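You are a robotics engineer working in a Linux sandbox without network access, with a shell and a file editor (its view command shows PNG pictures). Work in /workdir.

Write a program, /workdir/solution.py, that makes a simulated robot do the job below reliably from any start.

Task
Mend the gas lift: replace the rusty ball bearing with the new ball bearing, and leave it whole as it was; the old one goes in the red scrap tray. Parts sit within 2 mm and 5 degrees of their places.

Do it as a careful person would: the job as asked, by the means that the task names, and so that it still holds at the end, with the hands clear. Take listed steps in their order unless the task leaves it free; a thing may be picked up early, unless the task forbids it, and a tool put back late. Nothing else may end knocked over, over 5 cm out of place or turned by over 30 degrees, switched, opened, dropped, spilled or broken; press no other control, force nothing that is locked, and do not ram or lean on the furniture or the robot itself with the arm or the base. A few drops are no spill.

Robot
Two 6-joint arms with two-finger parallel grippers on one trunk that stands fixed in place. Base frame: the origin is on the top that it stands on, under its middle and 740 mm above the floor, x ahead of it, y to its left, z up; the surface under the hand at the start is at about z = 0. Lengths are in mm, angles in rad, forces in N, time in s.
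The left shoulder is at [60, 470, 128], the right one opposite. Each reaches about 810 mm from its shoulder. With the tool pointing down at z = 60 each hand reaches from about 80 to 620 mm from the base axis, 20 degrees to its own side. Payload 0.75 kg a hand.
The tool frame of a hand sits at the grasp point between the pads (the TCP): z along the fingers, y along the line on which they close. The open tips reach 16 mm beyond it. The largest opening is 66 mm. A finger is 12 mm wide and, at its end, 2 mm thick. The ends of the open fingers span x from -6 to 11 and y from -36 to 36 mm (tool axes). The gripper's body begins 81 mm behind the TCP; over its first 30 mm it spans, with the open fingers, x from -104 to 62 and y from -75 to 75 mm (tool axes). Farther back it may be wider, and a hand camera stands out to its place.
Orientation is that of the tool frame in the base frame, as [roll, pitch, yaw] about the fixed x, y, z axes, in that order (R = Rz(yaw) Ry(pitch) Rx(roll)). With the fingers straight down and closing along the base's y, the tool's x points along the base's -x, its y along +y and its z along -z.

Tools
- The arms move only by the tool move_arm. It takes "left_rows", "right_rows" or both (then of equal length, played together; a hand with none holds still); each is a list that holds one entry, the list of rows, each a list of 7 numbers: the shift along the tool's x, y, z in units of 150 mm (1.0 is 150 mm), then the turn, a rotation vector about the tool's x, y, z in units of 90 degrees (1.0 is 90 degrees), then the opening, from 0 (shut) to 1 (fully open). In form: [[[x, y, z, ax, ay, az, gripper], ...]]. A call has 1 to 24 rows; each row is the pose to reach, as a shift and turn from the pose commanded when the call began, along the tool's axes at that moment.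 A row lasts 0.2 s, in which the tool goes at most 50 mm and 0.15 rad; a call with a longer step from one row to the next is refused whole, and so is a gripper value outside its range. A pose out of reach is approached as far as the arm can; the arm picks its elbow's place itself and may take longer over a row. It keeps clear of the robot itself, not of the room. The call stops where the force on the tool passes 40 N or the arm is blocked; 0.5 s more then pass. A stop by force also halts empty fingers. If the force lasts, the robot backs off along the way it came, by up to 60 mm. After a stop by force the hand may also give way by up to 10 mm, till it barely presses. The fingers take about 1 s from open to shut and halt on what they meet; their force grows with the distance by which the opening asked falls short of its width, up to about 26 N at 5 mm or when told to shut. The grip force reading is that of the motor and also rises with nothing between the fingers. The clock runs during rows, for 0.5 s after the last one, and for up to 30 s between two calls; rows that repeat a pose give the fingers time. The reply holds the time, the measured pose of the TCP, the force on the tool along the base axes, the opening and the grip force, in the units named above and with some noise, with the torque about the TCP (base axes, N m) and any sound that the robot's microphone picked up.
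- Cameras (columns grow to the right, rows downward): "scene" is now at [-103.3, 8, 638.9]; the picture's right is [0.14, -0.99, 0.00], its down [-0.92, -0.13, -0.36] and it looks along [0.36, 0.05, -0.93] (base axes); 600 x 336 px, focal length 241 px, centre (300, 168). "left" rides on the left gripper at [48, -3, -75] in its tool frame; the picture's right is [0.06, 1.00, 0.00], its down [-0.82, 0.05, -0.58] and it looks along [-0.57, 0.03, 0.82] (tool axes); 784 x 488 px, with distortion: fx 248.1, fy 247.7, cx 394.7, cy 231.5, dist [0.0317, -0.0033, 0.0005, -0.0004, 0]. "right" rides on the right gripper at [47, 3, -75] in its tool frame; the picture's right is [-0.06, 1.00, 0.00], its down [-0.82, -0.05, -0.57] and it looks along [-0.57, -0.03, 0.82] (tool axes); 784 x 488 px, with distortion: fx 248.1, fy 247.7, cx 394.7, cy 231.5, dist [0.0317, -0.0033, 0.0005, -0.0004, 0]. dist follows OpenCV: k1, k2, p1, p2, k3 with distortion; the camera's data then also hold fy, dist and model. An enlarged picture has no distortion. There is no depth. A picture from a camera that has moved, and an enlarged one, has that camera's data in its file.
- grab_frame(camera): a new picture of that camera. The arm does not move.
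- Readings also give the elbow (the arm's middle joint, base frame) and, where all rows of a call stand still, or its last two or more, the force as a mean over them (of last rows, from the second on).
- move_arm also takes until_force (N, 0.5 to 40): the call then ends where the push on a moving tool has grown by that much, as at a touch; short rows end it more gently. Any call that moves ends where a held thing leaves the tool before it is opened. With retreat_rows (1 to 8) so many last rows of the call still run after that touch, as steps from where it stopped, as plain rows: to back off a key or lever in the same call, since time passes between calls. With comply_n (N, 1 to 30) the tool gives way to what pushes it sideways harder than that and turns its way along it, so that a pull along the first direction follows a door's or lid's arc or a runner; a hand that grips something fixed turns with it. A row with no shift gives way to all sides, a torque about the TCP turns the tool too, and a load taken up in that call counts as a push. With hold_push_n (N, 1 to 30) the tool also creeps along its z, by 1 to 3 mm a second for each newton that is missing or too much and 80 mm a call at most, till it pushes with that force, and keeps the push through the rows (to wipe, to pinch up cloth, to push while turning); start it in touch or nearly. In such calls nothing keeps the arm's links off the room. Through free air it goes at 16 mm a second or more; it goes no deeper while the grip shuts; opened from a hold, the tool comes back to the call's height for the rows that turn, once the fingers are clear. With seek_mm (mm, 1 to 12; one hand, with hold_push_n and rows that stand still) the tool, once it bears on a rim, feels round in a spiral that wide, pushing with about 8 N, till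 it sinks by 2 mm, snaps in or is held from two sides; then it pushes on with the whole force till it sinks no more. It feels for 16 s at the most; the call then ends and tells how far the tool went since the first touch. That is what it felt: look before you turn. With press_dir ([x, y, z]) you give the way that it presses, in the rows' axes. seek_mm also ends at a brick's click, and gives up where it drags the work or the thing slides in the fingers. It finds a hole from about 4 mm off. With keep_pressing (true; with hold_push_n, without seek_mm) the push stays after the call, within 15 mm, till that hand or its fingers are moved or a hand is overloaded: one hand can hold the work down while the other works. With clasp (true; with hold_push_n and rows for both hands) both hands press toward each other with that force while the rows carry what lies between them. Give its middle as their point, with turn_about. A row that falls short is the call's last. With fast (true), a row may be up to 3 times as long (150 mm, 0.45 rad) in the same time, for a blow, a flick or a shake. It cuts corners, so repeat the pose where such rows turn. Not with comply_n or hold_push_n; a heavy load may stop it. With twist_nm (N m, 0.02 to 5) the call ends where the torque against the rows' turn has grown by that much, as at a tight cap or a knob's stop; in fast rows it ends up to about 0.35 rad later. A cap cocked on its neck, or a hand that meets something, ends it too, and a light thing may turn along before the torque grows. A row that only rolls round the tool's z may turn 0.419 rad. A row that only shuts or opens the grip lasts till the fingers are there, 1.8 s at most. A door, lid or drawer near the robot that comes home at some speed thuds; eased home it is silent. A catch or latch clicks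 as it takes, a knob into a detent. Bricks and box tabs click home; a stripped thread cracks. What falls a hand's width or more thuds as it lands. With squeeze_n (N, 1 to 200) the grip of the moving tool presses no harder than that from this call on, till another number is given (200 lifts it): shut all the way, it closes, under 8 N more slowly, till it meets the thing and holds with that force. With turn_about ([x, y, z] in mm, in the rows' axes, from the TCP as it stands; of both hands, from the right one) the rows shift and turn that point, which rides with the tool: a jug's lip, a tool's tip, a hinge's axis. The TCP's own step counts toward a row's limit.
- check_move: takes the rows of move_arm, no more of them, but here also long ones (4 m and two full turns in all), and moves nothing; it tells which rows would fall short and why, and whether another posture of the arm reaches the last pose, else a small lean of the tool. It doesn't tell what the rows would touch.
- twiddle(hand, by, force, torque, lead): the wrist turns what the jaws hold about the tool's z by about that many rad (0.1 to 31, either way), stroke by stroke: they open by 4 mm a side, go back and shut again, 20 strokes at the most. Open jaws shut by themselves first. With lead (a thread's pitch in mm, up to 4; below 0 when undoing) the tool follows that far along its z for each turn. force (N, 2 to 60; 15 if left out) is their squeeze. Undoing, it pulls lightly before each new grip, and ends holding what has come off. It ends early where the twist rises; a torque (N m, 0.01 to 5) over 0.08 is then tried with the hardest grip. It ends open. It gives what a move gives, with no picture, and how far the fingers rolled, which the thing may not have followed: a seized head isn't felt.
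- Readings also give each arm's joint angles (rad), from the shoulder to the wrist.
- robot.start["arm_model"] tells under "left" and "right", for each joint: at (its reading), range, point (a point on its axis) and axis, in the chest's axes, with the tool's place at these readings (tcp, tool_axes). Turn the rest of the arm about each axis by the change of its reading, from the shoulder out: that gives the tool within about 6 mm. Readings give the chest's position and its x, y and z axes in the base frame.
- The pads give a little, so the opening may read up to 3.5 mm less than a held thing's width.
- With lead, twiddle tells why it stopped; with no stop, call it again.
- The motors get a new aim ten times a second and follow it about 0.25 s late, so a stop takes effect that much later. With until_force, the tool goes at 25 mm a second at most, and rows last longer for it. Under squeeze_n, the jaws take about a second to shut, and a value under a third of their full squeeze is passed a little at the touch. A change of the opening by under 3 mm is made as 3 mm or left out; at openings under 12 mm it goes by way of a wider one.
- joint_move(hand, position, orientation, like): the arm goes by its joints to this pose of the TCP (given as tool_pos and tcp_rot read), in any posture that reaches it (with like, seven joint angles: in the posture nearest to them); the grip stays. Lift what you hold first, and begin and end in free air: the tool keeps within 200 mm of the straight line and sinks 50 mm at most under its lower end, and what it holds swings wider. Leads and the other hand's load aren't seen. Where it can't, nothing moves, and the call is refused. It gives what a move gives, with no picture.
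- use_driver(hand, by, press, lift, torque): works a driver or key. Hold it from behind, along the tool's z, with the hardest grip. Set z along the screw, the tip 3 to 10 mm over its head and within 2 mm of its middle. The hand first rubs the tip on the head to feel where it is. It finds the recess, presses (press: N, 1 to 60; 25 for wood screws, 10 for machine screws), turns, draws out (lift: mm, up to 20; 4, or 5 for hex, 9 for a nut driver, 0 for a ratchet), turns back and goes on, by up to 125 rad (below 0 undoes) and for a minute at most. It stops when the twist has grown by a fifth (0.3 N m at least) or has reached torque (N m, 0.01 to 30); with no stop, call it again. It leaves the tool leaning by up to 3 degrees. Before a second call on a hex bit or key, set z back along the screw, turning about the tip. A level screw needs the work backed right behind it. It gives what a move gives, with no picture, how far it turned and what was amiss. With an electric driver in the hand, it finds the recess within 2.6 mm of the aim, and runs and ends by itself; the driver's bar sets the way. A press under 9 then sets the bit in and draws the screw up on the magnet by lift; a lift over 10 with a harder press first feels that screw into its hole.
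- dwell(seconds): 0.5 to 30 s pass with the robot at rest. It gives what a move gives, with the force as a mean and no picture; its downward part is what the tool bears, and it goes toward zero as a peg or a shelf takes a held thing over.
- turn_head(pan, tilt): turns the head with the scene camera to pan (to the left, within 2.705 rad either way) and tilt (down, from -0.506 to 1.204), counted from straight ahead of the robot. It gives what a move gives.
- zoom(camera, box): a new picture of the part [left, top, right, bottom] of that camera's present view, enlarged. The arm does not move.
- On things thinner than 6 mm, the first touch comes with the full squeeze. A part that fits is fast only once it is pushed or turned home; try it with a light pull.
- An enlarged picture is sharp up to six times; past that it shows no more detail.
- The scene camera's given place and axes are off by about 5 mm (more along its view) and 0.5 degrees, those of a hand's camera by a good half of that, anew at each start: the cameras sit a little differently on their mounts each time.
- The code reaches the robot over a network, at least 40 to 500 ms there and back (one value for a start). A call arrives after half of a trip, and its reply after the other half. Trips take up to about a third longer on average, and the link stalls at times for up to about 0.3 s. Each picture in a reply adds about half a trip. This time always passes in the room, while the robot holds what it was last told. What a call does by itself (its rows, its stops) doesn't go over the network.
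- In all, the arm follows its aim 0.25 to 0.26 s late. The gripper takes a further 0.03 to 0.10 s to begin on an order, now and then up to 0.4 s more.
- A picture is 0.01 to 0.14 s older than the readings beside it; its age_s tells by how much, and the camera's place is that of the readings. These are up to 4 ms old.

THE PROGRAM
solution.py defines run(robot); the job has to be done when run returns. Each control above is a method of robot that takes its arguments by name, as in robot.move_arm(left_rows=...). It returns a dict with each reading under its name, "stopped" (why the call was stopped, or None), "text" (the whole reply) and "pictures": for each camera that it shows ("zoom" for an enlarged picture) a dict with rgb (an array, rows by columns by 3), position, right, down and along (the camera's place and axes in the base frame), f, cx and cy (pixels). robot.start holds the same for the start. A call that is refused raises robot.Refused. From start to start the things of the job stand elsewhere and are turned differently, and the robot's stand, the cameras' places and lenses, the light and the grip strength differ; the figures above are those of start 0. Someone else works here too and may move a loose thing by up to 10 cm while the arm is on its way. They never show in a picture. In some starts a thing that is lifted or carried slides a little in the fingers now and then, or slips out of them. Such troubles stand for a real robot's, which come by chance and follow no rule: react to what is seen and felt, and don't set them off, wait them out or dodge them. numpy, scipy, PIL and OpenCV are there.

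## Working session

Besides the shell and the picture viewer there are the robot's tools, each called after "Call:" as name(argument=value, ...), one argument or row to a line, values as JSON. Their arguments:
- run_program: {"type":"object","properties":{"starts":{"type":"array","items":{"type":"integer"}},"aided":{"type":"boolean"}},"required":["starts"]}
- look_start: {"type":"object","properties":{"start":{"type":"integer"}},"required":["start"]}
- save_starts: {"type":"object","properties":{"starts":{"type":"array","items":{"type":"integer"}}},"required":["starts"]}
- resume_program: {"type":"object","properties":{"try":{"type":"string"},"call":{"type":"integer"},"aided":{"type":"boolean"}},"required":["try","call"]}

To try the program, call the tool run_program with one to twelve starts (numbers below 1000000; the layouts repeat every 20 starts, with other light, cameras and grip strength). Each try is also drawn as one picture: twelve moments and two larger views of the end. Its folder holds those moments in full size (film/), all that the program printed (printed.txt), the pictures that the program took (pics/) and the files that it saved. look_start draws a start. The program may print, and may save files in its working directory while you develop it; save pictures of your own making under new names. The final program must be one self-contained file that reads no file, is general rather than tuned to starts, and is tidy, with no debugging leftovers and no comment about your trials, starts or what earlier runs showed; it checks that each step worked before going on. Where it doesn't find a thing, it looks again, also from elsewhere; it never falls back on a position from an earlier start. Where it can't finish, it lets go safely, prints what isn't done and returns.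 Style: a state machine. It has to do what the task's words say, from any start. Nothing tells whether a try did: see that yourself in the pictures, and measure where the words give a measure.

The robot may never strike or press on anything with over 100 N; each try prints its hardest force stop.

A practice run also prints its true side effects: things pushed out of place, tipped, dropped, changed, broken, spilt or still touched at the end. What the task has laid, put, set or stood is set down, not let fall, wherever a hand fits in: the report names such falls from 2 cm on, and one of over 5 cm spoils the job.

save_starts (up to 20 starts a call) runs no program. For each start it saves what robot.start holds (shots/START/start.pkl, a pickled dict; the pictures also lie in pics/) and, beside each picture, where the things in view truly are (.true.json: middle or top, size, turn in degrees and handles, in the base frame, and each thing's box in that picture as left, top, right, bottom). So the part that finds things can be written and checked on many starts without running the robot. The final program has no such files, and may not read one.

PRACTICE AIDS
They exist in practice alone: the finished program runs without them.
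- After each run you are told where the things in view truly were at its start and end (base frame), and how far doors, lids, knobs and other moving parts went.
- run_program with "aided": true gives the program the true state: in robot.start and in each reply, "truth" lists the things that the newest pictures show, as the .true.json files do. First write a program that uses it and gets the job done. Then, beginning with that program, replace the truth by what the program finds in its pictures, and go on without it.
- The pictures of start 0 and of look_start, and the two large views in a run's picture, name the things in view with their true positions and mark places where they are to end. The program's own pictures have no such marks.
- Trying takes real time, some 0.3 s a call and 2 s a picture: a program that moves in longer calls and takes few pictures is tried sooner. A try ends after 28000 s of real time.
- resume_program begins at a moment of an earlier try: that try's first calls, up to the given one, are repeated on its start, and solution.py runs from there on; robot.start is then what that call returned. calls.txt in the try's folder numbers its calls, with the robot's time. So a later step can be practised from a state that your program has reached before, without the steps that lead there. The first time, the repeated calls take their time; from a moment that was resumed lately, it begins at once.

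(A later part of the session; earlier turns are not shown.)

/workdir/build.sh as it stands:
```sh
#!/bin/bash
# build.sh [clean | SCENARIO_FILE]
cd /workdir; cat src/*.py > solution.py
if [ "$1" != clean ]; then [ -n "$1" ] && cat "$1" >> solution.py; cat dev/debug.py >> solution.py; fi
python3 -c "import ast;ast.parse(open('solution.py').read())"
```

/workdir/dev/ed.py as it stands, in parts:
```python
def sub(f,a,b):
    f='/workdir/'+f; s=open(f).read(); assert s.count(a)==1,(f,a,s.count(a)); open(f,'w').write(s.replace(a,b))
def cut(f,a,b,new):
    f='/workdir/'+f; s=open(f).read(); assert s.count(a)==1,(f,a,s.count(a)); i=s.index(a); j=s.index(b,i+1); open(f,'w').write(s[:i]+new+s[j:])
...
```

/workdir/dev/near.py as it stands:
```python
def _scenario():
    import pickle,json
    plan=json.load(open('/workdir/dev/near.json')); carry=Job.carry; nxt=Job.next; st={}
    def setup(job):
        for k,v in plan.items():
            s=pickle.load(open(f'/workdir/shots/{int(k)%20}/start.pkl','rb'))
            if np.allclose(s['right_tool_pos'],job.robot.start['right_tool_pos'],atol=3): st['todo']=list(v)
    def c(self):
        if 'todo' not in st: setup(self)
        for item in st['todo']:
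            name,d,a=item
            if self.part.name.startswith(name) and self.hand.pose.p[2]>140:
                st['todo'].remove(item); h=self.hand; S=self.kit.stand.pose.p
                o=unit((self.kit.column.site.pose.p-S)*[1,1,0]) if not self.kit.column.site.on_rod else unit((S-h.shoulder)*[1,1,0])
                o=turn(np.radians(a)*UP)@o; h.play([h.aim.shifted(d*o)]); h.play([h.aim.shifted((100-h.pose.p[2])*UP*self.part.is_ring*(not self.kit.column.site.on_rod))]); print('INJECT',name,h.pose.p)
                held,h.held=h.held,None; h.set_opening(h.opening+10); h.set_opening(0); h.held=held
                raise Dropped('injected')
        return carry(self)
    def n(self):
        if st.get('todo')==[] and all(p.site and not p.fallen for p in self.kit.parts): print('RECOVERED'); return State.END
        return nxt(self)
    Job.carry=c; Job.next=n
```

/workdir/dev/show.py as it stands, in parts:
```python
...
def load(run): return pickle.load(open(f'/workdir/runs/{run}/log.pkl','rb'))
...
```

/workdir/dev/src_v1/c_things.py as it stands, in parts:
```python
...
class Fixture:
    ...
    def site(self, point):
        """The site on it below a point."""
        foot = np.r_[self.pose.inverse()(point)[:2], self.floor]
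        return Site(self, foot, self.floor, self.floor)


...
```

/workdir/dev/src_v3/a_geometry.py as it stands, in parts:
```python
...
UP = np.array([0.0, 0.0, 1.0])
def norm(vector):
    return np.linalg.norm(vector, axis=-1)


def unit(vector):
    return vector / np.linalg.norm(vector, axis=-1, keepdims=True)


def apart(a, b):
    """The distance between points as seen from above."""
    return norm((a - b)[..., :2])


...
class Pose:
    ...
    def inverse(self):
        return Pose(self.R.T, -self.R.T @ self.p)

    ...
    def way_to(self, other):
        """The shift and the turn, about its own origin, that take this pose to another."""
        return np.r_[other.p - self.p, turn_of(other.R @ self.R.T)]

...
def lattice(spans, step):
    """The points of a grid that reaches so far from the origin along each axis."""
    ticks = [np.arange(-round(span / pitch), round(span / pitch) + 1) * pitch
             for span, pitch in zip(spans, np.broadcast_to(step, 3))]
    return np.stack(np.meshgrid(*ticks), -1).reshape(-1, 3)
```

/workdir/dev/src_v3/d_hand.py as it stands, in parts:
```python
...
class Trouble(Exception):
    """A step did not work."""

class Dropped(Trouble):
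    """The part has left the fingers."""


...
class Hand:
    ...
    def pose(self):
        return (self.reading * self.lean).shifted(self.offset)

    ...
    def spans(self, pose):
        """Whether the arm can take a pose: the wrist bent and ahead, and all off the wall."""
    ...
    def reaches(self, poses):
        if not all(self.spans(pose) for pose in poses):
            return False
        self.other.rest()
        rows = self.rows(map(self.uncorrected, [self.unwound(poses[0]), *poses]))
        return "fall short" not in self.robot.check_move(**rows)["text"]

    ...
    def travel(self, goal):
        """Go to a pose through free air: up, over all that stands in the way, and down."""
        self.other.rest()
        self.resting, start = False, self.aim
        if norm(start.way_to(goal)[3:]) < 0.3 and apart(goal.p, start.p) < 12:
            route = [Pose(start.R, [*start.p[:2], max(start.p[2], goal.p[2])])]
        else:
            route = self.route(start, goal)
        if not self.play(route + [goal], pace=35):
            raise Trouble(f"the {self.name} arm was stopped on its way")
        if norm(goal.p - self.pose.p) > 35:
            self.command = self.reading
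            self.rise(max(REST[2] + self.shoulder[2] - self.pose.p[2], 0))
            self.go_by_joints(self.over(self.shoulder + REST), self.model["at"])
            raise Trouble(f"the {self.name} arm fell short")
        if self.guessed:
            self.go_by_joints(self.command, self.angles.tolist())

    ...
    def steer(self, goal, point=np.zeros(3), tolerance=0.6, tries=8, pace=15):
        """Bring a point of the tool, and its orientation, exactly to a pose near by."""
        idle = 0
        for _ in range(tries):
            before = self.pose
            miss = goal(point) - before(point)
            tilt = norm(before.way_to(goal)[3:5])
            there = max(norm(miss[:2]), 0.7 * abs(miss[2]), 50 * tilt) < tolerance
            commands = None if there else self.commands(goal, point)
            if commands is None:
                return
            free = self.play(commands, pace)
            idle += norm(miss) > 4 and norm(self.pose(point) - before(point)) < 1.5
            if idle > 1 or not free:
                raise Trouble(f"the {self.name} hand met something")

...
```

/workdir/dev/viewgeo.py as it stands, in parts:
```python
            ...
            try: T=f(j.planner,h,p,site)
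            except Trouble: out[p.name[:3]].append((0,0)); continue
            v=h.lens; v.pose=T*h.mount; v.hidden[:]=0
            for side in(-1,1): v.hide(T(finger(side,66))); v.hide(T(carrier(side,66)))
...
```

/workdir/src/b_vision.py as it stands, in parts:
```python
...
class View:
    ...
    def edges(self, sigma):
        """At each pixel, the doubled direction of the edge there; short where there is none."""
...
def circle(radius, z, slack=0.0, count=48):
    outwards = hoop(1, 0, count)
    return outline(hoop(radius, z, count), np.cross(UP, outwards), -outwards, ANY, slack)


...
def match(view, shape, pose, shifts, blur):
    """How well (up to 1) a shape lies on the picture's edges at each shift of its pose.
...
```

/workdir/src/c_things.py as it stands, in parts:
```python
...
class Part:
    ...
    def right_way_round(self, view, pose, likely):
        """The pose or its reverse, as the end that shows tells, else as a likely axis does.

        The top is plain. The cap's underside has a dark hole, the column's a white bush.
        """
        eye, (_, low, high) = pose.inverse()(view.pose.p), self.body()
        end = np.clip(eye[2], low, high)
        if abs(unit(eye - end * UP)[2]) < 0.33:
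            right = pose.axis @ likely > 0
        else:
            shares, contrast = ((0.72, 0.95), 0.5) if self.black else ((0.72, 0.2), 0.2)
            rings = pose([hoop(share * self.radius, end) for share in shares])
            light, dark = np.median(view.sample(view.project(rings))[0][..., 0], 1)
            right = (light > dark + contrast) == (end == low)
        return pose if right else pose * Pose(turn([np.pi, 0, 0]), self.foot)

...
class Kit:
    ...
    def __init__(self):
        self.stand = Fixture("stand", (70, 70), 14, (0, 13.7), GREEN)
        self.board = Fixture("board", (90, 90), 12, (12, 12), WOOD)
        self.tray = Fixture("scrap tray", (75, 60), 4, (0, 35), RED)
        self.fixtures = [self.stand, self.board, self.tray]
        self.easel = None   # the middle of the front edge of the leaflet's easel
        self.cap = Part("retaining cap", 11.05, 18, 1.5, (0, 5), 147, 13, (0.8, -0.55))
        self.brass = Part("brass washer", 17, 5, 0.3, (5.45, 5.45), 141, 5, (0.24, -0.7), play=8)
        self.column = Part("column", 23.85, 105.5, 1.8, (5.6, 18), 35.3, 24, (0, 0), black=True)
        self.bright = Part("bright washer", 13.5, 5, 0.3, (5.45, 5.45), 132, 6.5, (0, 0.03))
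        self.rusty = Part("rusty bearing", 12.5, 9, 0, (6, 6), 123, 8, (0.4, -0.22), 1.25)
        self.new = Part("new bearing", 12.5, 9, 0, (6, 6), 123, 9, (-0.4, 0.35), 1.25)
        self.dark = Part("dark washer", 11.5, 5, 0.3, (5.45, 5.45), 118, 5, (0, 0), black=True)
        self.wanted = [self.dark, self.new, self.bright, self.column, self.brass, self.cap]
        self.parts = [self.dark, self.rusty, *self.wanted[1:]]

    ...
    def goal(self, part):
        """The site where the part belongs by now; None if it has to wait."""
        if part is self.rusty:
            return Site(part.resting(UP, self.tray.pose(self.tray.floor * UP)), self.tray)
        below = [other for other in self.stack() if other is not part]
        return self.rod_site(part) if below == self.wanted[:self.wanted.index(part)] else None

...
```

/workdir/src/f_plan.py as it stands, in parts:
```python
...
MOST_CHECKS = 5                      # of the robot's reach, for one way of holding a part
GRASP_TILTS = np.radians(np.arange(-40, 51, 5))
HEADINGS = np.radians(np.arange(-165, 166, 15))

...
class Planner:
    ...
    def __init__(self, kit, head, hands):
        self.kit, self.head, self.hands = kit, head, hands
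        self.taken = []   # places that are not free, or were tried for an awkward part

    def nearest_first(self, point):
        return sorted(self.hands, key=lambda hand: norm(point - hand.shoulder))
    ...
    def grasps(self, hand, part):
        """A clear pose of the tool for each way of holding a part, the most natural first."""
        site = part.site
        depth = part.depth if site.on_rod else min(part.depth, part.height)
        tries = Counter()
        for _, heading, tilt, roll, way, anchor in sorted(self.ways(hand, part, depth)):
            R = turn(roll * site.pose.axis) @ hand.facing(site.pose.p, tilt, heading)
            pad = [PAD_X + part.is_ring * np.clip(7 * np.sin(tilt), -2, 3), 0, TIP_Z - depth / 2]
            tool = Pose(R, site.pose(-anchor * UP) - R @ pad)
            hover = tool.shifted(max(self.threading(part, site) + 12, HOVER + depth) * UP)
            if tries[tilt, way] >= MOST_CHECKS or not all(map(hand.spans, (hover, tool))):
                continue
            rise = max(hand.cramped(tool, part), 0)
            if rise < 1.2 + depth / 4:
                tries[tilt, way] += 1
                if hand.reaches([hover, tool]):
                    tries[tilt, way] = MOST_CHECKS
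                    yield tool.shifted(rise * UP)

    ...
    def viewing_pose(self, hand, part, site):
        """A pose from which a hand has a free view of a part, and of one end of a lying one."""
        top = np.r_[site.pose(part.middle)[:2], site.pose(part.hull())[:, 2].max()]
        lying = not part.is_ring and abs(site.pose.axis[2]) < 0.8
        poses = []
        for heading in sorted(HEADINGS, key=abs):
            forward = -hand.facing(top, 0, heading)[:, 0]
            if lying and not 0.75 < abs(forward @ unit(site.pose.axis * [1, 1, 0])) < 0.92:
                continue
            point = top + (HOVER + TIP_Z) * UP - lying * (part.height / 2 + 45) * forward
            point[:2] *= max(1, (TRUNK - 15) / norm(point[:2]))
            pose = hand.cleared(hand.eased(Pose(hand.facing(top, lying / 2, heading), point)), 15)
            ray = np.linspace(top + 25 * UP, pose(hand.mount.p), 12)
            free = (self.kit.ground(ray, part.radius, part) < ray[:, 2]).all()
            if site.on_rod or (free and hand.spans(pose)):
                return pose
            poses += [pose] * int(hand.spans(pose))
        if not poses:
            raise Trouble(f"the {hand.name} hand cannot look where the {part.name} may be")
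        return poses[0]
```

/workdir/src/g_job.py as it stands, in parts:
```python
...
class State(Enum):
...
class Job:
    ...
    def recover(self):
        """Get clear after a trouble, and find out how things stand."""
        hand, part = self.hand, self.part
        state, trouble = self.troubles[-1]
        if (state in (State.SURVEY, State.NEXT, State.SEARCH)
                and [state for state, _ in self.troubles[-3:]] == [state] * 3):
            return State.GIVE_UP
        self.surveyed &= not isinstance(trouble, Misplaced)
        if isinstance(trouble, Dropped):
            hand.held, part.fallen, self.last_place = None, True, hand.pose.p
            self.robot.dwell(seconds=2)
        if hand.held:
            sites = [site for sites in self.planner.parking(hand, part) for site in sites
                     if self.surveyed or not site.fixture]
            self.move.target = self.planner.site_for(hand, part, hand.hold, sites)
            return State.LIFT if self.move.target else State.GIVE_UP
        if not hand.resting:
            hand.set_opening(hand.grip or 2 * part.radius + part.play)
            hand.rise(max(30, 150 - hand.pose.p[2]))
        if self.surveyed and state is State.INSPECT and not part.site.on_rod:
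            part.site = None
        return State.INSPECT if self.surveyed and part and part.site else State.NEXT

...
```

```bash
cd /workdir && cat dev/ends4.py; cat dev/ed.py; grep -n "def match" -A32 src/b_vision.py; grep -n "bores" src/*.py
```

```text
from lib import *
import os
kit=Kit()
if not os.path.exists('/tmp/ends4.pkl'):
  data=[]
  for d in sorted(glob.glob('/workdir/runs/0[2-4]*/log.pkl')):
    run=d.split('/')[-2]
    if run[:3] not in('023','024','029','030','039'): continue
    L,V=load(run)
    for k,l in enumerate(L):
        if l['name']!='P:retaining' or l['share']<0.55 or l['state'] not in('inspect','approach') or l['pose'][1][2]>125: continue
        n=l['ov'][0][0]; data.append(({0:V[n]},l['ov'][0][5],l['pose'],l.get('mask'),run,k))
  pickle.dump(data,open('/tmp/ends4.pkl','wb'))
ims=[]
for part,f,radii in((kit.column,'/tmp/ends3.pkl',((14,),(14,20),(14,19.5),(14.5,20.5),(14,20,23.85))),(kit.cap,'/tmp/ends4.pkl',((5,),(5.3,)))):
  rows=[]
  for V,vp,pose,mask,run,k in pickle.load(open(f,'rb')):
    pose=PP(pose); view=mkview(V,0,vp)
    if mask is not None: view.hidden=cv2.imdecode(mask,0).astype(np.float32)
    eye=pose.inverse()(view.pose.p); end=np.clip(eye[2],-part.height,0); g=abs(unit(eye-end*UP)[2])
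    if g<.33: continue
    step=part.radius/24
    S=[match(view,lambda e:np.vstack([circle(x,end) for x in r]),pose,lattice([5*step]*3,step),0.6*step).max() for r in radii]
    px=view.project(pose(hoop(part.radius*1.2,end))); lo=np.maximum(px.min(0),0).astype(int); hi=px.max(0).astype(int); im=img(V,0)[lo[1]:hi[1],lo[0]:hi[0]]
    rows.append((S,cv2.resize(im,(64,64)) if im.size else np.zeros((64,64,3),np.uint8)))
  for c,r in enumerate(radii): print(part.name,r,np.histogram([x[0][c] for x in rows],np.arange(0,1.01,.05))[0])
  c=int(sys.argv[1 if part is kit.column else 2]); R=sorted(rows,key=lambda r:r[0][c]); i=sum(r[0][c]<0.5 for r in R); R=R[max(i-24,0):i+24]; R+=[R[-1]]*(48-len(R))
  for r in R: im=r[1].copy(); cv2.putText(im,'%.2f'%r[0][c],(2,12),0,.45,(255,255,0),1); ims.append(im)
from PIL import Image
Image.fromarray(np.vstack([np.hstack(ims[k:k+24]) for k in range(0,96,24)])).save('/workdir/m.png')
def sub(f,a,b):
    f='/workdir/'+f; s=open(f).read(); assert s.count(a)==1,(f,a,s.count(a)); open(f,'w').write(s.replace(a,b))
def cut(f,a,b,new):
    f='/workdir/'+f; s=open(f).read(); assert s.count(a)==1,(f,a,s.count(a)); i=s.index(a); j=s.index(b,i+1); open(f,'w').write(s[:i]+new+s[j:])
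A,B,C,D,H,P,J=['src/'+n+'.py' for n in('a_geometry','b_vision','c_things','d_hand','e_head','f_plan','g_job')]
209:def match(view, shape, pose, shifts, blur):
210-    """How well (up to 1) a shape lies on the picture's edges at each shift of its pose.
211-
212-    Points that crowd in the picture, as those of a circle seen edge-on, share one vote.
213-    """
214-    edges, scale = shape(pose.inverse()(view.pose.p)), view.scale(pose.p)
215-    points = pose(edges[:, :3])
216-    pixels = view.project(points)
217-    votes = 1 / (norm(pixels - pixels[:, None]) <= scale * np.ptp(edges[:, 2]) / 25).sum(1)
218-    tangent = unit(view.project(points + 0.1 * edges[:, 3:6] @ pose.R.T) - pixels)
219-    across = np.c_[tangent[:, 1] ** 2 - tangent[:, 0] ** 2, -2 * tangent.prod(1)]
220-    image = view.edges(max(round(2 * blur * scale) / 2, 0.7))
221-    scores = []
222-    for some in np.array_split(shifts, len(shifts) // 2000 + 1):
223-        found, hidden = view.sample(view.project(points + some[:, None]), image)
224-        count = np.maximum(~hidden @ votes, votes.sum() / 2)
225-        scores.append(((found * across).sum(2) * ~hidden) @ votes / count)
226-    return np.concatenate(scores)
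227-
228-
src/c_things.py:65:    bores: tuple        # the radius of the hole in its top and of that in its underside
src/c_things.py:123:        if self.bores[0] and eye[2] > 0:
src/c_things.py:124:            edges.append(circle(self.bores[0], -self.balls - mouth, count=24))
src/c_things.py:125:            edges.append(circle(self.bores[0] + mouth, -self.balls, count=24))
src/c_things.py:127:            edges.append(circle(self.bores[1], -self.height))
src/c_things.py:139:            radii = self.bores[0] + 0.7, self.radius - self.bevel - 0.7
```

```bash
cd /workdir && grep -n "def circle" -A8 src/*.py | head -14 && cat > /tmp/e1.py <<'EOF'
import sys; sys.path.insert(0,'/workdir/dev')
from ed import *
sub(C,"    bores: tuple        # the radius of the hole in its top and of that in its underside\n",
      "    bores: tuple        # the radius of the hole in its top, then of each circle on its underside\n")
sub(C,"            edges.append(circle(self.bores[1], -self.height))\n",
      "            edges += [circle(radius, -self.height, count=24) for radius in self.bores[1:]]\n")
sub(C,"(5.6, 18), 35.3, 24, (0, 0), black=True)","(5.6, 14, 20), 35.3, 24, (0, 0),\n                           black=True)")
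cut(C,"        The top is plain. The cap's underside","        return pose if right else",'''        The top is plain. The cap's underside has a hole, the column's a bush.
        """
        eye, step = pose.inverse()(view.pose.p), self.radius / 24
        end = np.clip(eye[2], -self.height, 0)
        if abs(unit(eye - end * UP)[2]) < 0.33:
            right = pose.axis @ likely > 0
        else:
            marks = np.vstack([circle(radius, end) for radius in self.bores[1:]])
            scores = match(view, lambda eye: marks, pose, lattice([5 * step] * 3, step), 0.6 * step)
            right = (scores.max() > 0.5) == (end < 0)
''')
EOF
python3 /tmp/e1.py && awk 'length>100' src/*.py; sed -n 172,192p src/c_things.py; cat dev/sum3.py; ls runs | tail -12
```

```text
src/b_vision.py:95:def circle(radius, z, slack=0.0, count=48):
src/b_vision.py-96-    outwards = hoop(1, 0, count)
src/b_vision.py-97-    return outline(hoop(radius, z, count), np.cross(UP, outwards), -outwards, ANY, slack)
src/b_vision.py-98-
src/b_vision.py-99-
src/b_vision.py-100-def flanks(radius, low, high, eye, count, slack=0.0):
src/b_vision.py-101-    """The two sides of an upright cylinder as they show from the eye."""
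src/b_vision.py-102-    spread = np.arccos(radius / max(norm(eye[:2]), 1.15 * radius))
src/b_vision.py-103-    sides = []
        return match(view, shape, pose, np.zeros((1, 3)), 0.3)[0]

    def right_way_round(self, view, pose, likely):
        """The pose or its reverse, as the end that shows tells, else as a likely axis does.

        The top is plain. The cap's underside has a hole, the column's a bush.
        """
        eye, step = pose.inverse()(view.pose.p), self.radius / 24
        end = np.clip(eye[2], -self.height, 0)
        if abs(unit(eye - end * UP)[2]) < 0.33:
            right = pose.axis @ likely > 0
        else:
            marks = np.vstack([circle(radius, end) for radius in self.bores[1:]])
            scores = match(view, lambda eye: marks, pose, lattice([5 * step] * 3, step), 0.6 * step)
            right = (scores.max() > 0.5) == (end < 0)
        return pose if right else pose * Pose(turn([np.pi, 0, 0]), self.foot)

    def spots(self, view, middle, half):
        """Places on the table, the likeliest first, where the picture may show it."""
        step = self.radius / 8
        level = 6 + min(self.height, self.radius)
import sys,re,glob
for d in sorted(glob.glob(f'/workdir/runs/{sys.argv[1]}*'),key=lambda d:int(d.split('start')[1])):
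    if len(sys.argv)>2 and d.split('start')[1] not in sys.argv[2:]: continue
    out=[];st='';on=False
    for l in open(d+'/log.txt'):
        l=re.sub(' +',' ',l.strip())
        if l.startswith('=='): w=l.split(); st=w[1][:2]; continue
        if l.startswith('INJECT'): on=True; continue
        if not on: continue
        r=lambda s: re.sub(r'(\d)\.\d*(?=[ \]])',r'\1',s).replace('[ ','[')
        if l.startswith('fit#') and ' P:' in l and st!='se':
            out.append(st+l.split(' ')[0][3:]+'='+re.search(r'share (\S+)',l)[1][1:]+('*' if int(re.search(r' n (\d+)',l)[1])>1 else ''))
        elif l.startswith('PLAN'): out.append('\n  '+r(l[5:].split(' cpu')[0]).replace('tilt ','t').replace('heading ','h').replace('lean ','L'))
        elif l.startswith('TRUTH'):
            t='T'+r(l[l.index('['):]).replace('.0','').split('] [')[0]
            if t not in out: out.append(t)
        elif l.startswith(('Trouble','RECOV','Not','Time')) and 'injected' not in l: out.append(l[:70])
    print('##',d.split('/')[-1],' '.join(out))
041_start19
041_start3
041_start6
041_start8
042_start1
042_start12
042_start17
042_start18
042_start2
042_start4
042_start7
042_start8
```

```bash
cd /workdir && python3 dev/sum3.py 042 4 7 2 | cut -c1-420; ls runs/042_start4
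```

```text
## 042_start2 
## 042_start4 T[148, -153, 25] 90 [-4, 54] in#38=.72* 
  right t50 h-126 from [108 -123 29 ] L87 to [119 -250 105] L0 None ap#40=.51 ap#41=.73* 
  right t50 h-125 from [118 -125 23] L90 to [119 -250 105] L0 None ap#43=.60 ap#44=.67* Trouble in GRASP: the right hand met something Trouble in INSPECT: the right arm fell short in#49=.71* in#52=.64* in#54=.66* 
  right t-35 h-122 from [170 -181 23] L90 to [59 -210 105] L0 None Trouble in APPROACH: the right arm was stopped on its way in#57=.31* in#61=.68* in#62=.66* in#63=.77* 
  right t30 h60 from [181 -214 23] L95 to [7 -210 23] L90 None ap#64=.72 
  right t50 h-125 from [115 -136 30] L86 to [119 -250 105] L0 None ap#65=.69 Trouble in NEXT: the right arm fell short in#66=.50* in#67=.74* in#68=.70* 
  right t50 h-126 from [113 -138 29] L87 to [119 -250 105] L0 None ap#69=.71 Trouble in GRASP: the right hand met something Trouble in INSPECT: the right arm fell short in#73=.73* in#76=.35* in#78=.47* in#79=.74* in#80=.79* 
  right t50 h-124 from [115 -143 32 ] L85 to [119 -250 105] L0 None ap#81=.37 ap#82=.70* 
  right t50 h-126 from [106 -144 32] L85 to [119 -250 105] L0 None ap#83=.72 Trouble in GRASP: the right hand met something Trouble in INSPECT: the right arm fell short in#87=.42* in#89=.74* in#91=.71* in#94=.29* in#97=.28* in#100=.38* in#105=.74* in#108=.37* in#110=.44* in#111=.68* in#112=.59* 
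  right t30 h62 from [183 -228 23] L97 to [7 -210 23] L90 None ap#113=.62 
  right t50 h-122 from [118 -145 37] L83 to [119 -250 105] L0 None ap#114=.39 ap#115=.73* 
  right t50 h-126 from [106 -143 32] L85 to [119 -250 105] L0 None ap#116=.69 Trouble in GRASP: the right hand met something Trouble in INSPECT: the right arm was stopped on its way in#120=.36* in#122=.72* in#124=.63* in#127=.27* in#131=.73* in#134=.72* in#137=.36* in#141=.72* in#143=.67* in#146=.75* 
  right t50 h-127 from [105 -117 23] L91 to [119 -250 105] L0 None Trouble in APPROACH: the right arm fell short in#149=.36* in#153=.52* in#155=.66* in#158=.29* in#160=.68* in#161=.77* 
  right t50 h-124 from [113 -146 30] L86 to [119 -250 105] L0 None ap#162=.52 ap#163=.70* 
  right t50 h-126 from [105 -147 32] L85 to [119 -250 105] L0 None ap#164=.72 Trouble in GRASP: the right hand met something Trouble in INSPECT: the right arm fell short in#168=.38* in#170=.72* in#172=.75* in#175=.27* in#178=.67* in#179=.76* 
  right t50 h-124 from [116 -144 30] L86 to [119 -250 105] L0 None ap#180=.56 ap#181=.69* 
  right t50 h-126 from [105 -143 30] L87 to [119 -250 105] L0 None Trouble in APPROACH: the right arm fell short in#182=.50* in#183=.60* in#184=.65* 
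  right t30 h59 from [183 -223 23 ] L97 to [7 -210 23] L90 None ap#185=.71 gr#186=.60 li#187=.36 li#188=.57* li#189=.63 in#190=.67* T[60, -171, 25] 90 [-8, 58] 
  right t50 h-95 from [4 -206 29 ] L87 to [119 -250 105] L0 None ap#191=.65 gr#192=.42 Trouble in GRASP: the column is no longer there in#193=.66* 
  right t50 h-95 from [5 -206 28] L87 to [119 -250 105] L0 None ap#194=.61 gr#195=.49 li#196=.26 li#197=.64* li#198=.64 in#199=.10 in#200=.45* in#201=.57 in#202=.63* in#203=.53 in#204=.62* T[129, -190, 53] 180 [0, 105] RECOVERED
## 042_start7 T[190, -393, 25] 90 [-6, 56] in#38=.78* in#39=.69* in#40=.68* 
  right t-15 h88 from [203 -457 24] L89 to [275 -397 23] L90 None ap#41=.80 
  right t50 h92 from [210 -455 23] L92 to [259 -390 105] L0 None ap#42=.60 ap#43=.55* gr#44=.69 Trouble in GRASP: the right hand met something Trouble in INSPECT: the right arm fell short in#48=.67* in#49=.66* 
  right t50 h90 from [203 -457 24] L89 to [259 -390 105] L0 None ap#50=.61 
  right t50 h90 from [205 -455 23] L90 to [259 -390 105] L0 None ap#51=.60 gr#52=.71 Trouble in GRASP: the right hand met something in#53=.74* 
  right t50 h91 from [203 -457 24 ] L90 to [259 -390 105] L0 None ap#54=.70 gr#55=.71 Trouble in GRASP: the right hand met something Trouble in INSPECT: the right arm was stopped on its way in#59=.51* Trouble in INSPECT: the right arm was stopped on its way Trouble in INSPECT: it found no way there; nothing moved in#61=.49* Trouble in INSPECT: the right arm was stopped on its way in#63=.53* in#64=.59* Trouble in INSP
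  right t40 h-100 from [173 -354 23] L90 to [275 -397 23] L90 None ap#71=.72 
  right t50 h87 from [208 -446 25] L89 to [259 -390 105] L0 None ap#72=.65 
  right t50 h90 from [205 -455 23] L90 to [259 -390 105] L0 None ap#73=.64 gr#74=.69 li#75=.66 Trouble in CARRY: the column slipped out of the fingers T[207, -410, 25] 90 [-7, 57] in#78=.70* in#79=.71* 
  right t50 h111 from [231 -469 23] L90 to [279 -450 105] L0 None ap#80=.68 gr#81=.67 li#82=.74 li#83=.72 in#84=.69 T[284, -436, 53] 0 [0, 105] RECOVERED
calls.txt
film
film.png
fric.pkl
log.pkl
log.txt
pics
printed.txt
solution.py
```

```bash
cd /workdir && grep -n "fit#44 " runs/042_start7/log.txt | cut -c1-200; awk '/fit#44 /{f=1} f{print; n++} n>22{exit}' runs/042_start7/log.txt | sed 's/  */ /g' | cut -c1-260
```

```text
295:   fit#44 P:column [46] share 0.69 moved [-0.55  0.68 -0.15] [-0.16 -0.06 -0.15] at [ 205.11 -454.44   23.69] lean 90 n 1 col [0.01 0.01]
 fit#44 P:column [46] share 0.69 moved [-0.55 0.68 -0.15] [-0.16 -0.06 -0.15] at [ 205.11 -454.44 23.69] lean 90 n 1 col [0.01 0.01]
 229 mv r 8 [-16.38 5.27 89.03] -> [203.3, -414.8, 40.5] F [3.7, -1.7, -1.0] o 61.9 
 230 mv r 3 [-1.07 0.44 15.77] -> [203.0, -414.4, 40.5] F [0.4, -0.5, -0.9] o 61.9 
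 231 mv r 3 [-1.23 0.01 14.37] -> [203.3, -414.5, 40.2] F [1.8, -1.5, -0.3] o 61.9 
Trouble in GRASP: the right hand met something
== recover column call 231
 232 mv r 1 [0. 0. 0.] -> [203.5, -413.8, 39.9] F [1.1, -1.5, 0.4] o 61.9 
 233 mv r 9 [-73.95 36.49 -77.11] -> [203.7, -417.3, 149.3] F [0.2, 0.0, -3.4] o 61.9 
 miss [-0.2 3.5 0.97] 1
== inspect column call 233
 234 mv r 24 [ 48.16 40.65 -54.3 ] -> [199.0, -498.4, 169.0] F [1.8, 0.8, 1.6] o 66.0 
 235 mv r 21 [ 8.64 -13.38 34.4 ] -> [187.2, -509.7, 134.7] F [-1.2, -0.3, 2.3] o 66.0 
 236 mv r 15 [ -84.52 30.24 -127.32] -> [160.7, -490.4, 281.2] F [-0.7, 1.8, -3.1] o 66.0 
 miss [ 26.5 -19.3 26.97] 1
 237 mv joint [ 299.9 -470.1 307.9] [297.6, -471.4, 302.3] 
Trouble in INSPECT: the right arm fell short
== recover column call 237
 238 mv r 1 [0. 0. 0.] -> [297.8, -471.4, 302.4] F [-2.9, -0.7, -2.7] o 66.0 
 239 mv r 4 [ 0.84 0.25 -31.34] -> [298.2, -470.7, 333.6] F [-3.0, -0.8, -3.2] o 66.0 
 miss [-0.4 -0.7 -1.2] 1
== next column call 239
== search column call 239
 240 mv r 4 [-3.78 12.07 31.12] -> [304.9, -459.6, 303.2] F [3.9, -0.5, 2.5] o 66.0 
```

```bash
cd /workdir && sed -n 1,200p dev/debug.py | cut -c1-220 | head -70
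```

```text
# ================= development logging =================
import pickle as _pk, time as _tm, traceback as _tb
np.set_printoptions(precision=2,suppress=True,linewidth=200)
_L=[]; _V=[]; _ctx={'job':None,'truth':None,'quiet':0}
def _pp(P): return (P.R,P.p) if P is not None else None
_vinit=View.__init__
def _vi(self,picture,pose=None,white=0.0):
    _vinit(self,picture,pose,white); self.n=len(_V)
    j=_ctx['job']; h=j.hand if j else None
    _V.append(dict(jpg=cv2.imencode('.png',picture['rgb'])[1],f=picture['f'],cx=picture['cx'],cy=picture['cy'],pose=_pp(self.pose),truth=_ctx['truth'],
        tool=_pp(h.pose) if h else None,opening=h.opening if h else None,held=h.held.name if h and h.held else None,hold=_pp(h.hold) if h else None,
        white=np.array(white),hand=h.name if h else None,cam=_ctx.get('cam'),state=_ctx.get('state'),part=j.part.name if j and j.part else None,
        fixtures=[_pp(f.pose) for f in j.kit.fixtures]+[_pp(j.kit.easel)] if j else None,
        sites={p.name:(_pp(p.site.pose),p.site.on_rod) for p in j.kit.parts if p.site} if j else None))
View.__init__=_vi
def _log(views,shape,pose,out,share,name,reach,**k):
    ov=[]
    for v in views:
        E=shape(out.inverse()(v.pose.p)); m=measure(v,E,out,reach); ov.append((v.n,v.project(out(E[:,:3])),m['visible'],m['trust'],m['shift'],_pp(v.pose)))
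    _L.append(dict(name=name,ov=ov,pose0=_pp(pose),pose=_pp(out),share=share,state=_ctx.get('state'),**k))
    print('   fit#%d'%(len(_L)-1),name,[v.n for v in views],'share %.2f'%share,'moved',out.p-pose.p,np.degrees(turn_of(swing(pose.axis,out.axis)) if k else turn_of(out.R@pose.R.T)),'at',out.p,*(['lean %.0f'%np.degrees(an
def _name(shape): return getattr(getattr(shape,'__self__',None),'name',shape.__name__)
def _quiet(f,*a):
    _ctx['quiet']+=1
    try: return f(*a)
    finally: _ctx['quiet']-=1
_fit,_best,_rec=fit,best_fit,Part.recognise
def fit(views,shape,pose,spread,reaches):
    out,share=_fit(views,shape,pose,spread,reaches)
    if not _ctx['quiet']: _log(views,shape,pose,out,share,_name(shape),reaches[-1])
    return out,share
def best_fit(views,shape,poses,spread,reaches):
    out,share=_quiet(_best,views,shape,poses,spread,reaches)
    _log(views,shape,poses[len(poses)//2],out,share,_name(shape)+'*',reaches[-1]); return out,share
def _r(self,view,poses,shifts,spread,rod=0.0):
    out,score=_quiet(_rec,self,view,poses,shifts,spread,rod)
    c,h=view.sample(view.project(out(self.skin()))[None]); c=np.median(c[~h],0) if (~h).any() else np.zeros(3)
    _log([view],lambda e:self.shape(e,rod),poses[0],out,score,'P:'+self.name.split()[0],0.5,n=len(poses),colour=c,args=([_pp(p) for p in poses],shifts.astype(np.float16),spread,rod),mask=cv2.imencode('.png',view.hidden.a
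Part.recognise=_r
_plan=Planner.first_move
def _p(self,hand,part,lists):
    t=_tm.process_time(); r=_plan(self,hand,part,lists)
    if r:
        h,T,s=r.hand,r.tool,r.target
        print('   PLAN',h.name,'tilt %.0f'%np.degrees(tilt_of(T)),'heading %.0f'%np.degrees(wrapped(bearing(np.cross(T.R[:,1],UP))-bearing(T.p-h.shoulder))),'from',part.site.pose.p,'lean %.0f'%np.degrees(part.site.lean),
    return r
Planner.first_move=_p
_gap=Job.gap
def _g(self,site):
    g=_gap(self,site); print('   gap %.1f'%g,(self.hand.pose(self.in_tool(self.part.middle))-site.pose(self.part.middle))[:2]); return g
Job.gap=_g
_steer=Hand.steer
def _s(self,goal,point=np.zeros(3),**k):
    _steer(self,goal,point,**k); print('   miss',goal(point)-self.pose(point),k.get('tries',8))
Hand.steer=_s
_F=[]
_ls=Hand.learn_sag
def _l(self,turned):
    lag=np.linalg.lstsq(self.jacobian(),self.reading.way_to(self.command),rcond=1e-6)[0]
    _F.append((self.name,self.guessed,self.held and self.held.name,_ctx.get('state'),self.angles.copy(),turned,lag,self.sag.copy(),self.jacobian())); _ls(self,turned)
Hand.learn_sag=_l
class _Robot:
    def __init__(s,r): s.r=r; s.start=r.start; s.Refused=r.Refused; s.n=0
    def __getattr__(s,k):
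        def call(**kw):
            _ctx['cam']=kw.get('camera'); s.n+=1
            if _tm.time()-_ctx['t0']>_ctx.get('limit',2200): raise TimeoutError('dev limit')
            rep=getattr(s.r,k)(**kw)
            if 'truth' in rep and rep['pictures']: _ctx['truth']=rep['truth']
```

```bash
cd /workdir && grep -n -E "^ *(229|230|231|236) " runs/042_start7/calls.txt | cut -c1-300; head -3 runs/042_start7/calls.txt | cut -c1-200; sed -n 70,100p dev/debug.py | cut -c1-240; python3 - <<'EOF'
import pickle
s=pickle.load(open('/workdir/shots/0/start.pkl','rb'))
m=s['arm_model']['right']
for k in('at','range','axis','point'): print(k,m[k])
EOF
```

```text
229:229 213.7 s move_arm
230:230 214.8 s move_arm
231:231 215.9 s move_arm
236:236 233.3 s move_arm
1 1.4 s turn_head
2 1.5 s grab_frame
3 1.8 s zoom
            if 'truth' in rep and rep['pictures']: _ctx['truth']=rep['truth']
            if k=='check_move' and 'short' in rep['text']: print('  %d mv check'%s.n,rep['text'][:110])
            if k=='joint_move': print('  %d mv joint'%s.n,np.array(kw['position']),rep[kw['hand']+'_tool_pos'],rep['stopped'] or '')
            if k=='move_arm':
                n='left' if 'left_rows' in kw else 'right'; rows=kw[n+'_rows'][0]; snd=[l for l in rep['text'].split('\n') if 'sound' in l.lower() or 'heard' in l.lower()]
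                print('  %d mv'%s.n,n[0],len(rows),np.array(rows[-1][:3])*150,{a:b for a,b in kw.items() if 'rows' not in a} or '','->',rep[n+'_tool_pos'],'F',rep[n+'_force'],'o',rep[n+'_opening'],(rep['stopped'] or '')[17:70],*snd)
            return rep
        return call
def _wrap(name):
    f=getattr(Job,name)
    def g(self):
        _ctx['job']=self; _ctx['state']=name
        print('==',name,self.part.name.split()[0] if self.part else '-', 'call',self.robot.n)
        out=f(self)
        if _ctx['truth'] and self.part and name in('inspect','search'):
            for t in _ctx['truth']:
                if self.part.name.split()[0] in t['name']: print('   TRUTH',t['name'],t['centre'],t['tilt'],t['foot_top_z'])
        return out
    setattr(Job,name,g)
try: _scenario()
except NameError: pass
for _st in State:
    if hasattr(Job,_st.name.lower()): _wrap(_st.name.lower())
_run=run
def run(robot):
    t=_ctx['t0']=_tm.time()
    import sys,io
    out=sys.stdout; log=open('log.txt','w')
    class Tee:
        def write(s,x): log.write(x); log.flush(); buf.append(x)
        def flush(s): pass
at [0.15254, -0.24155, 0.0, 1.53624, -0.00209, 1.86454, 0.14957]
range [[-3.05433, 3.05433], [-1.81514, 1.22173], [0.0, 0.0], [0.03491, 3.10669], [-3.05433, 3.05433], [-1.8326, 2.19911], [-3.05433, 3.05433]]
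axis [[0.0, 0.0, 1.0], [-0.1519, 0.9884, 0.0], [0.0, 0.0, 0.0], [-0.1519, 0.9884, 0.0], [0.951, 0.1462, 0.2726], [-0.1514, 0.9885, -0.0021], [-0.0171, -0.0047, -0.9998]]
point [[60.0, -470.0, -48.0], [60.0, -470.0, 0.0], [60.0, -470.0, 0.0], [46.2, -472.1, 305.6], [236.4, -442.9, 360.1], [331.5, -428.3, 387.3], [329.7, -428.8, 282.6]]
```

```bash
cd /workdir && cat > /tmp/e2.py <<'EOF'
import sys; sys.path.insert(0,'/workdir/dev')
from ed import *
sub(D,'''class Dropped(Trouble):''','''class Blocked(Trouble):
    """The arm did not get where it was sent."""


class Dropped(Trouble):''')
sub(D,'raise Trouble(f"the {self.name} arm was stopped on its way")','raise Blocked(f"the {self.name} arm was stopped on its way")')
sub(D,'raise Trouble(f"the {self.name} arm fell short")','raise Blocked(f"the {self.name} arm fell short")')
sub(D,'raise Trouble(f"the {self.name} hand met something")','raise Blocked(f"the {self.name} hand met something")')
sub(D,'''        except Trouble:
            if norm(goal.p''','''        except Blocked:
            if norm(goal.p''')
sub(P,'''        self.taken = []   # places that are not free, or were tried for an awkward part
''','''        self.taken = []     # places that are not free, or were tried for an awkward part
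        self.blocked = []   # grasps of fallen parts that the arm did not get to
''')
sub(P,'''            if tries[tilt, way] >= MOST_CHECKS or not all(map(hand.spans, (hover, tool))):
                continue
''','''            if (tries[tilt, way] >= MOST_CHECKS or not all(map(hand.spans, (hover, tool)))
                    or any(norm(tool.way_to(known) / ALIKE) < 1 for known in self.blocked)):
                continue
''')
sub(P,'''HEADINGS = np''','''ALIKE = [25] * 3 + [0.15] * 3        # the shift and turn within which two grasps count as one
HEADINGS = np''')
sub(P,'''            if site.on_rod or (free and hand.spans(pose)):
                return pose
''','''            if site.on_rod or (free and (hand.reaches([pose]) if lying else hand.spans(pose))):
                return pose
''')
sub(J,'''        if isinstance(trouble, Dropped):
''','''        if isinstance(trouble, Blocked) and state in (State.APPROACH, State.GRASP) and part.fallen:
            self.planner.blocked.append(self.move.tool)
        if isinstance(trouble, Dropped):
''')
EOF
python3 /tmp/e2.py && awk 'length>100' src/*.py; grep -n "def way_to" -A4 src/a_geometry.py; grep -n "def skirting" -A16 src/*.py
```

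```text
86:    def way_to(self, other):
87-        """The shift and the turn, about its own origin, that take this pose to another."""
88-        return np.r_[other.p - self.p, turn_of(other.R @ self.R.T)]
89-
90-    def moved(self, way):
src/a_geometry.py:104:def skirting(path, centre, distance):
src/a_geometry.py-105-    """A path, pushed out to keep a distance from an upright axis as far as its ends allow."""
src/a_geometry.py-106-    places = np.array([pose.p - centre for pose in path]) * [1, 1, 0]
src/a_geometry.py-107-    berths = np.min([norm(end) + 0.8 * norm(places - end) for end in places[[0, -1]]], 0)
src/a_geometry.py-108-    pushes = np.maximum(np.minimum(berths, distance) - norm(places), 0)
src/a_geometry.py-109-    return [pose.shifted(push * unit(place)) for pose, push, place in zip(path, pushes, places)]
src/a_geometry.py-110-
src/a_geometry.py-111-
src/a_geometry.py-112-def hoop(radius, z, count=16):
src/a_geometry.py-113-    angles = np.arange(count) * 2 * np.pi / count
src/a_geometry.py-114-    return np.c_[radius * np.cos(angles), radius * np.sin(angles), np.full(count, z)]
src/a_geometry.py-115-
src/a_geometry.py-116-
src/a_geometry.py-117-def lattice(spans, step):
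src/a_geometry.py-118-    """The points of a grid that reaches so far from the origin along each axis."""
src/a_geometry.py-119-    ticks = [np.arange(-round(span / pitch), round(span / pitch) + 1) * pitch
src/a_geometry.py-120-             for span, pitch in zip(spans, np.broadcast_to(step, 3))]
```

```bash
cd /workdir && cat > /tmp/e3.py <<'EOF'
import sys; sys.path.insert(0,'/workdir/dev')
from ed import *
sub(P,'''            if site.on_rod or (free and (hand.reaches([pose]) if lying else hand.spans(pose))):
                return pose
''','''            if free and lying:
                free = apart(pose.p, hand.shoulder) > 150 and hand.reaches([pose])
            if site.on_rod or (free and hand.spans(pose)):
                return pose
''')
EOF
python3 /tmp/e3.py && sed -i 's/^SEED,FORCE=.*/SEED,FORCE=1,0.25/' dev/tip.py && ./build.sh dev/tip.py && cat dev/topple.py | head -30 | cut -c1-200
```

```text
from mock import *
rng=np.random.default_rng(int(sys.argv[1])); res=Counter(); ex=[]
for k in range(int(sys.argv[2]),20,2):
    r,j,kit=setup(k)
    for trial in range(12):
        for p in kit.parts:
            if p is not kit.new: p.site=kit.rod_site(p)
            p.fallen=False
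        p=[kit.cap,kit.column][trial%2]
        if p is kit.column: kit.cap.site=kit.brass.site=None
        inv=trial==10; a=rng.uniform(0,6.28); axis=-UP if inv else np.array([np.cos(a),np.sin(a),0])
        p.site=None
        while True:
            pt=kit.stand.pose.p+np.r_[rng.normal(0,130,2),0]; pose=p.resting(axis,pt)
            g=kit.ground(np.linspace(pose(p.middle),pose(p.hull()),5),0.5,p).ravel()
            if g.max()==g.min() and g.max()<15 and np.hypot(*pt[:2])>130 and pt[0]>-50 and pose(p.hull())[:,1].min()>j.hands[0].wall and apart(pt,j.hands[0].shoulder)>150: break
        if not inv and trial%4<2:
            floor=g.max(); d=np.cross(axis,UP)
            for _ in range(150):
                q=pt+2*d; pose=p.resting(axis,q); g2=kit.ground(np.linspace(pose(p.middle),pose(p.hull()),5),0.5,p).ravel()
                if g2.max()>floor or np.hypot(*q[:2])<110 or q[0]<-120 or pose(p.hull())[:,1].min()<j.hands[0].wall or apart(q,j.hands[0].shoulder)<130: break
                pt=q
        p.site=kit.loose_site(p,p.resting(axis,pt+g.max()*UP)); out=[]; t=time.time(); j.planner.taken=[]; p.fallen=True
        for n in range(4):
            m=j.planner.plan(p)
            if not m: out.append('FAIL'); break
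            out.append(desc(m)); p.site=Site(m.target.pose,m.target.fixture)
            if m.target.lean<0.01: break
        else: out.append('LOOP')
        key=out[-1] if out[-1] in('FAIL','LOOP') else len(out)
```

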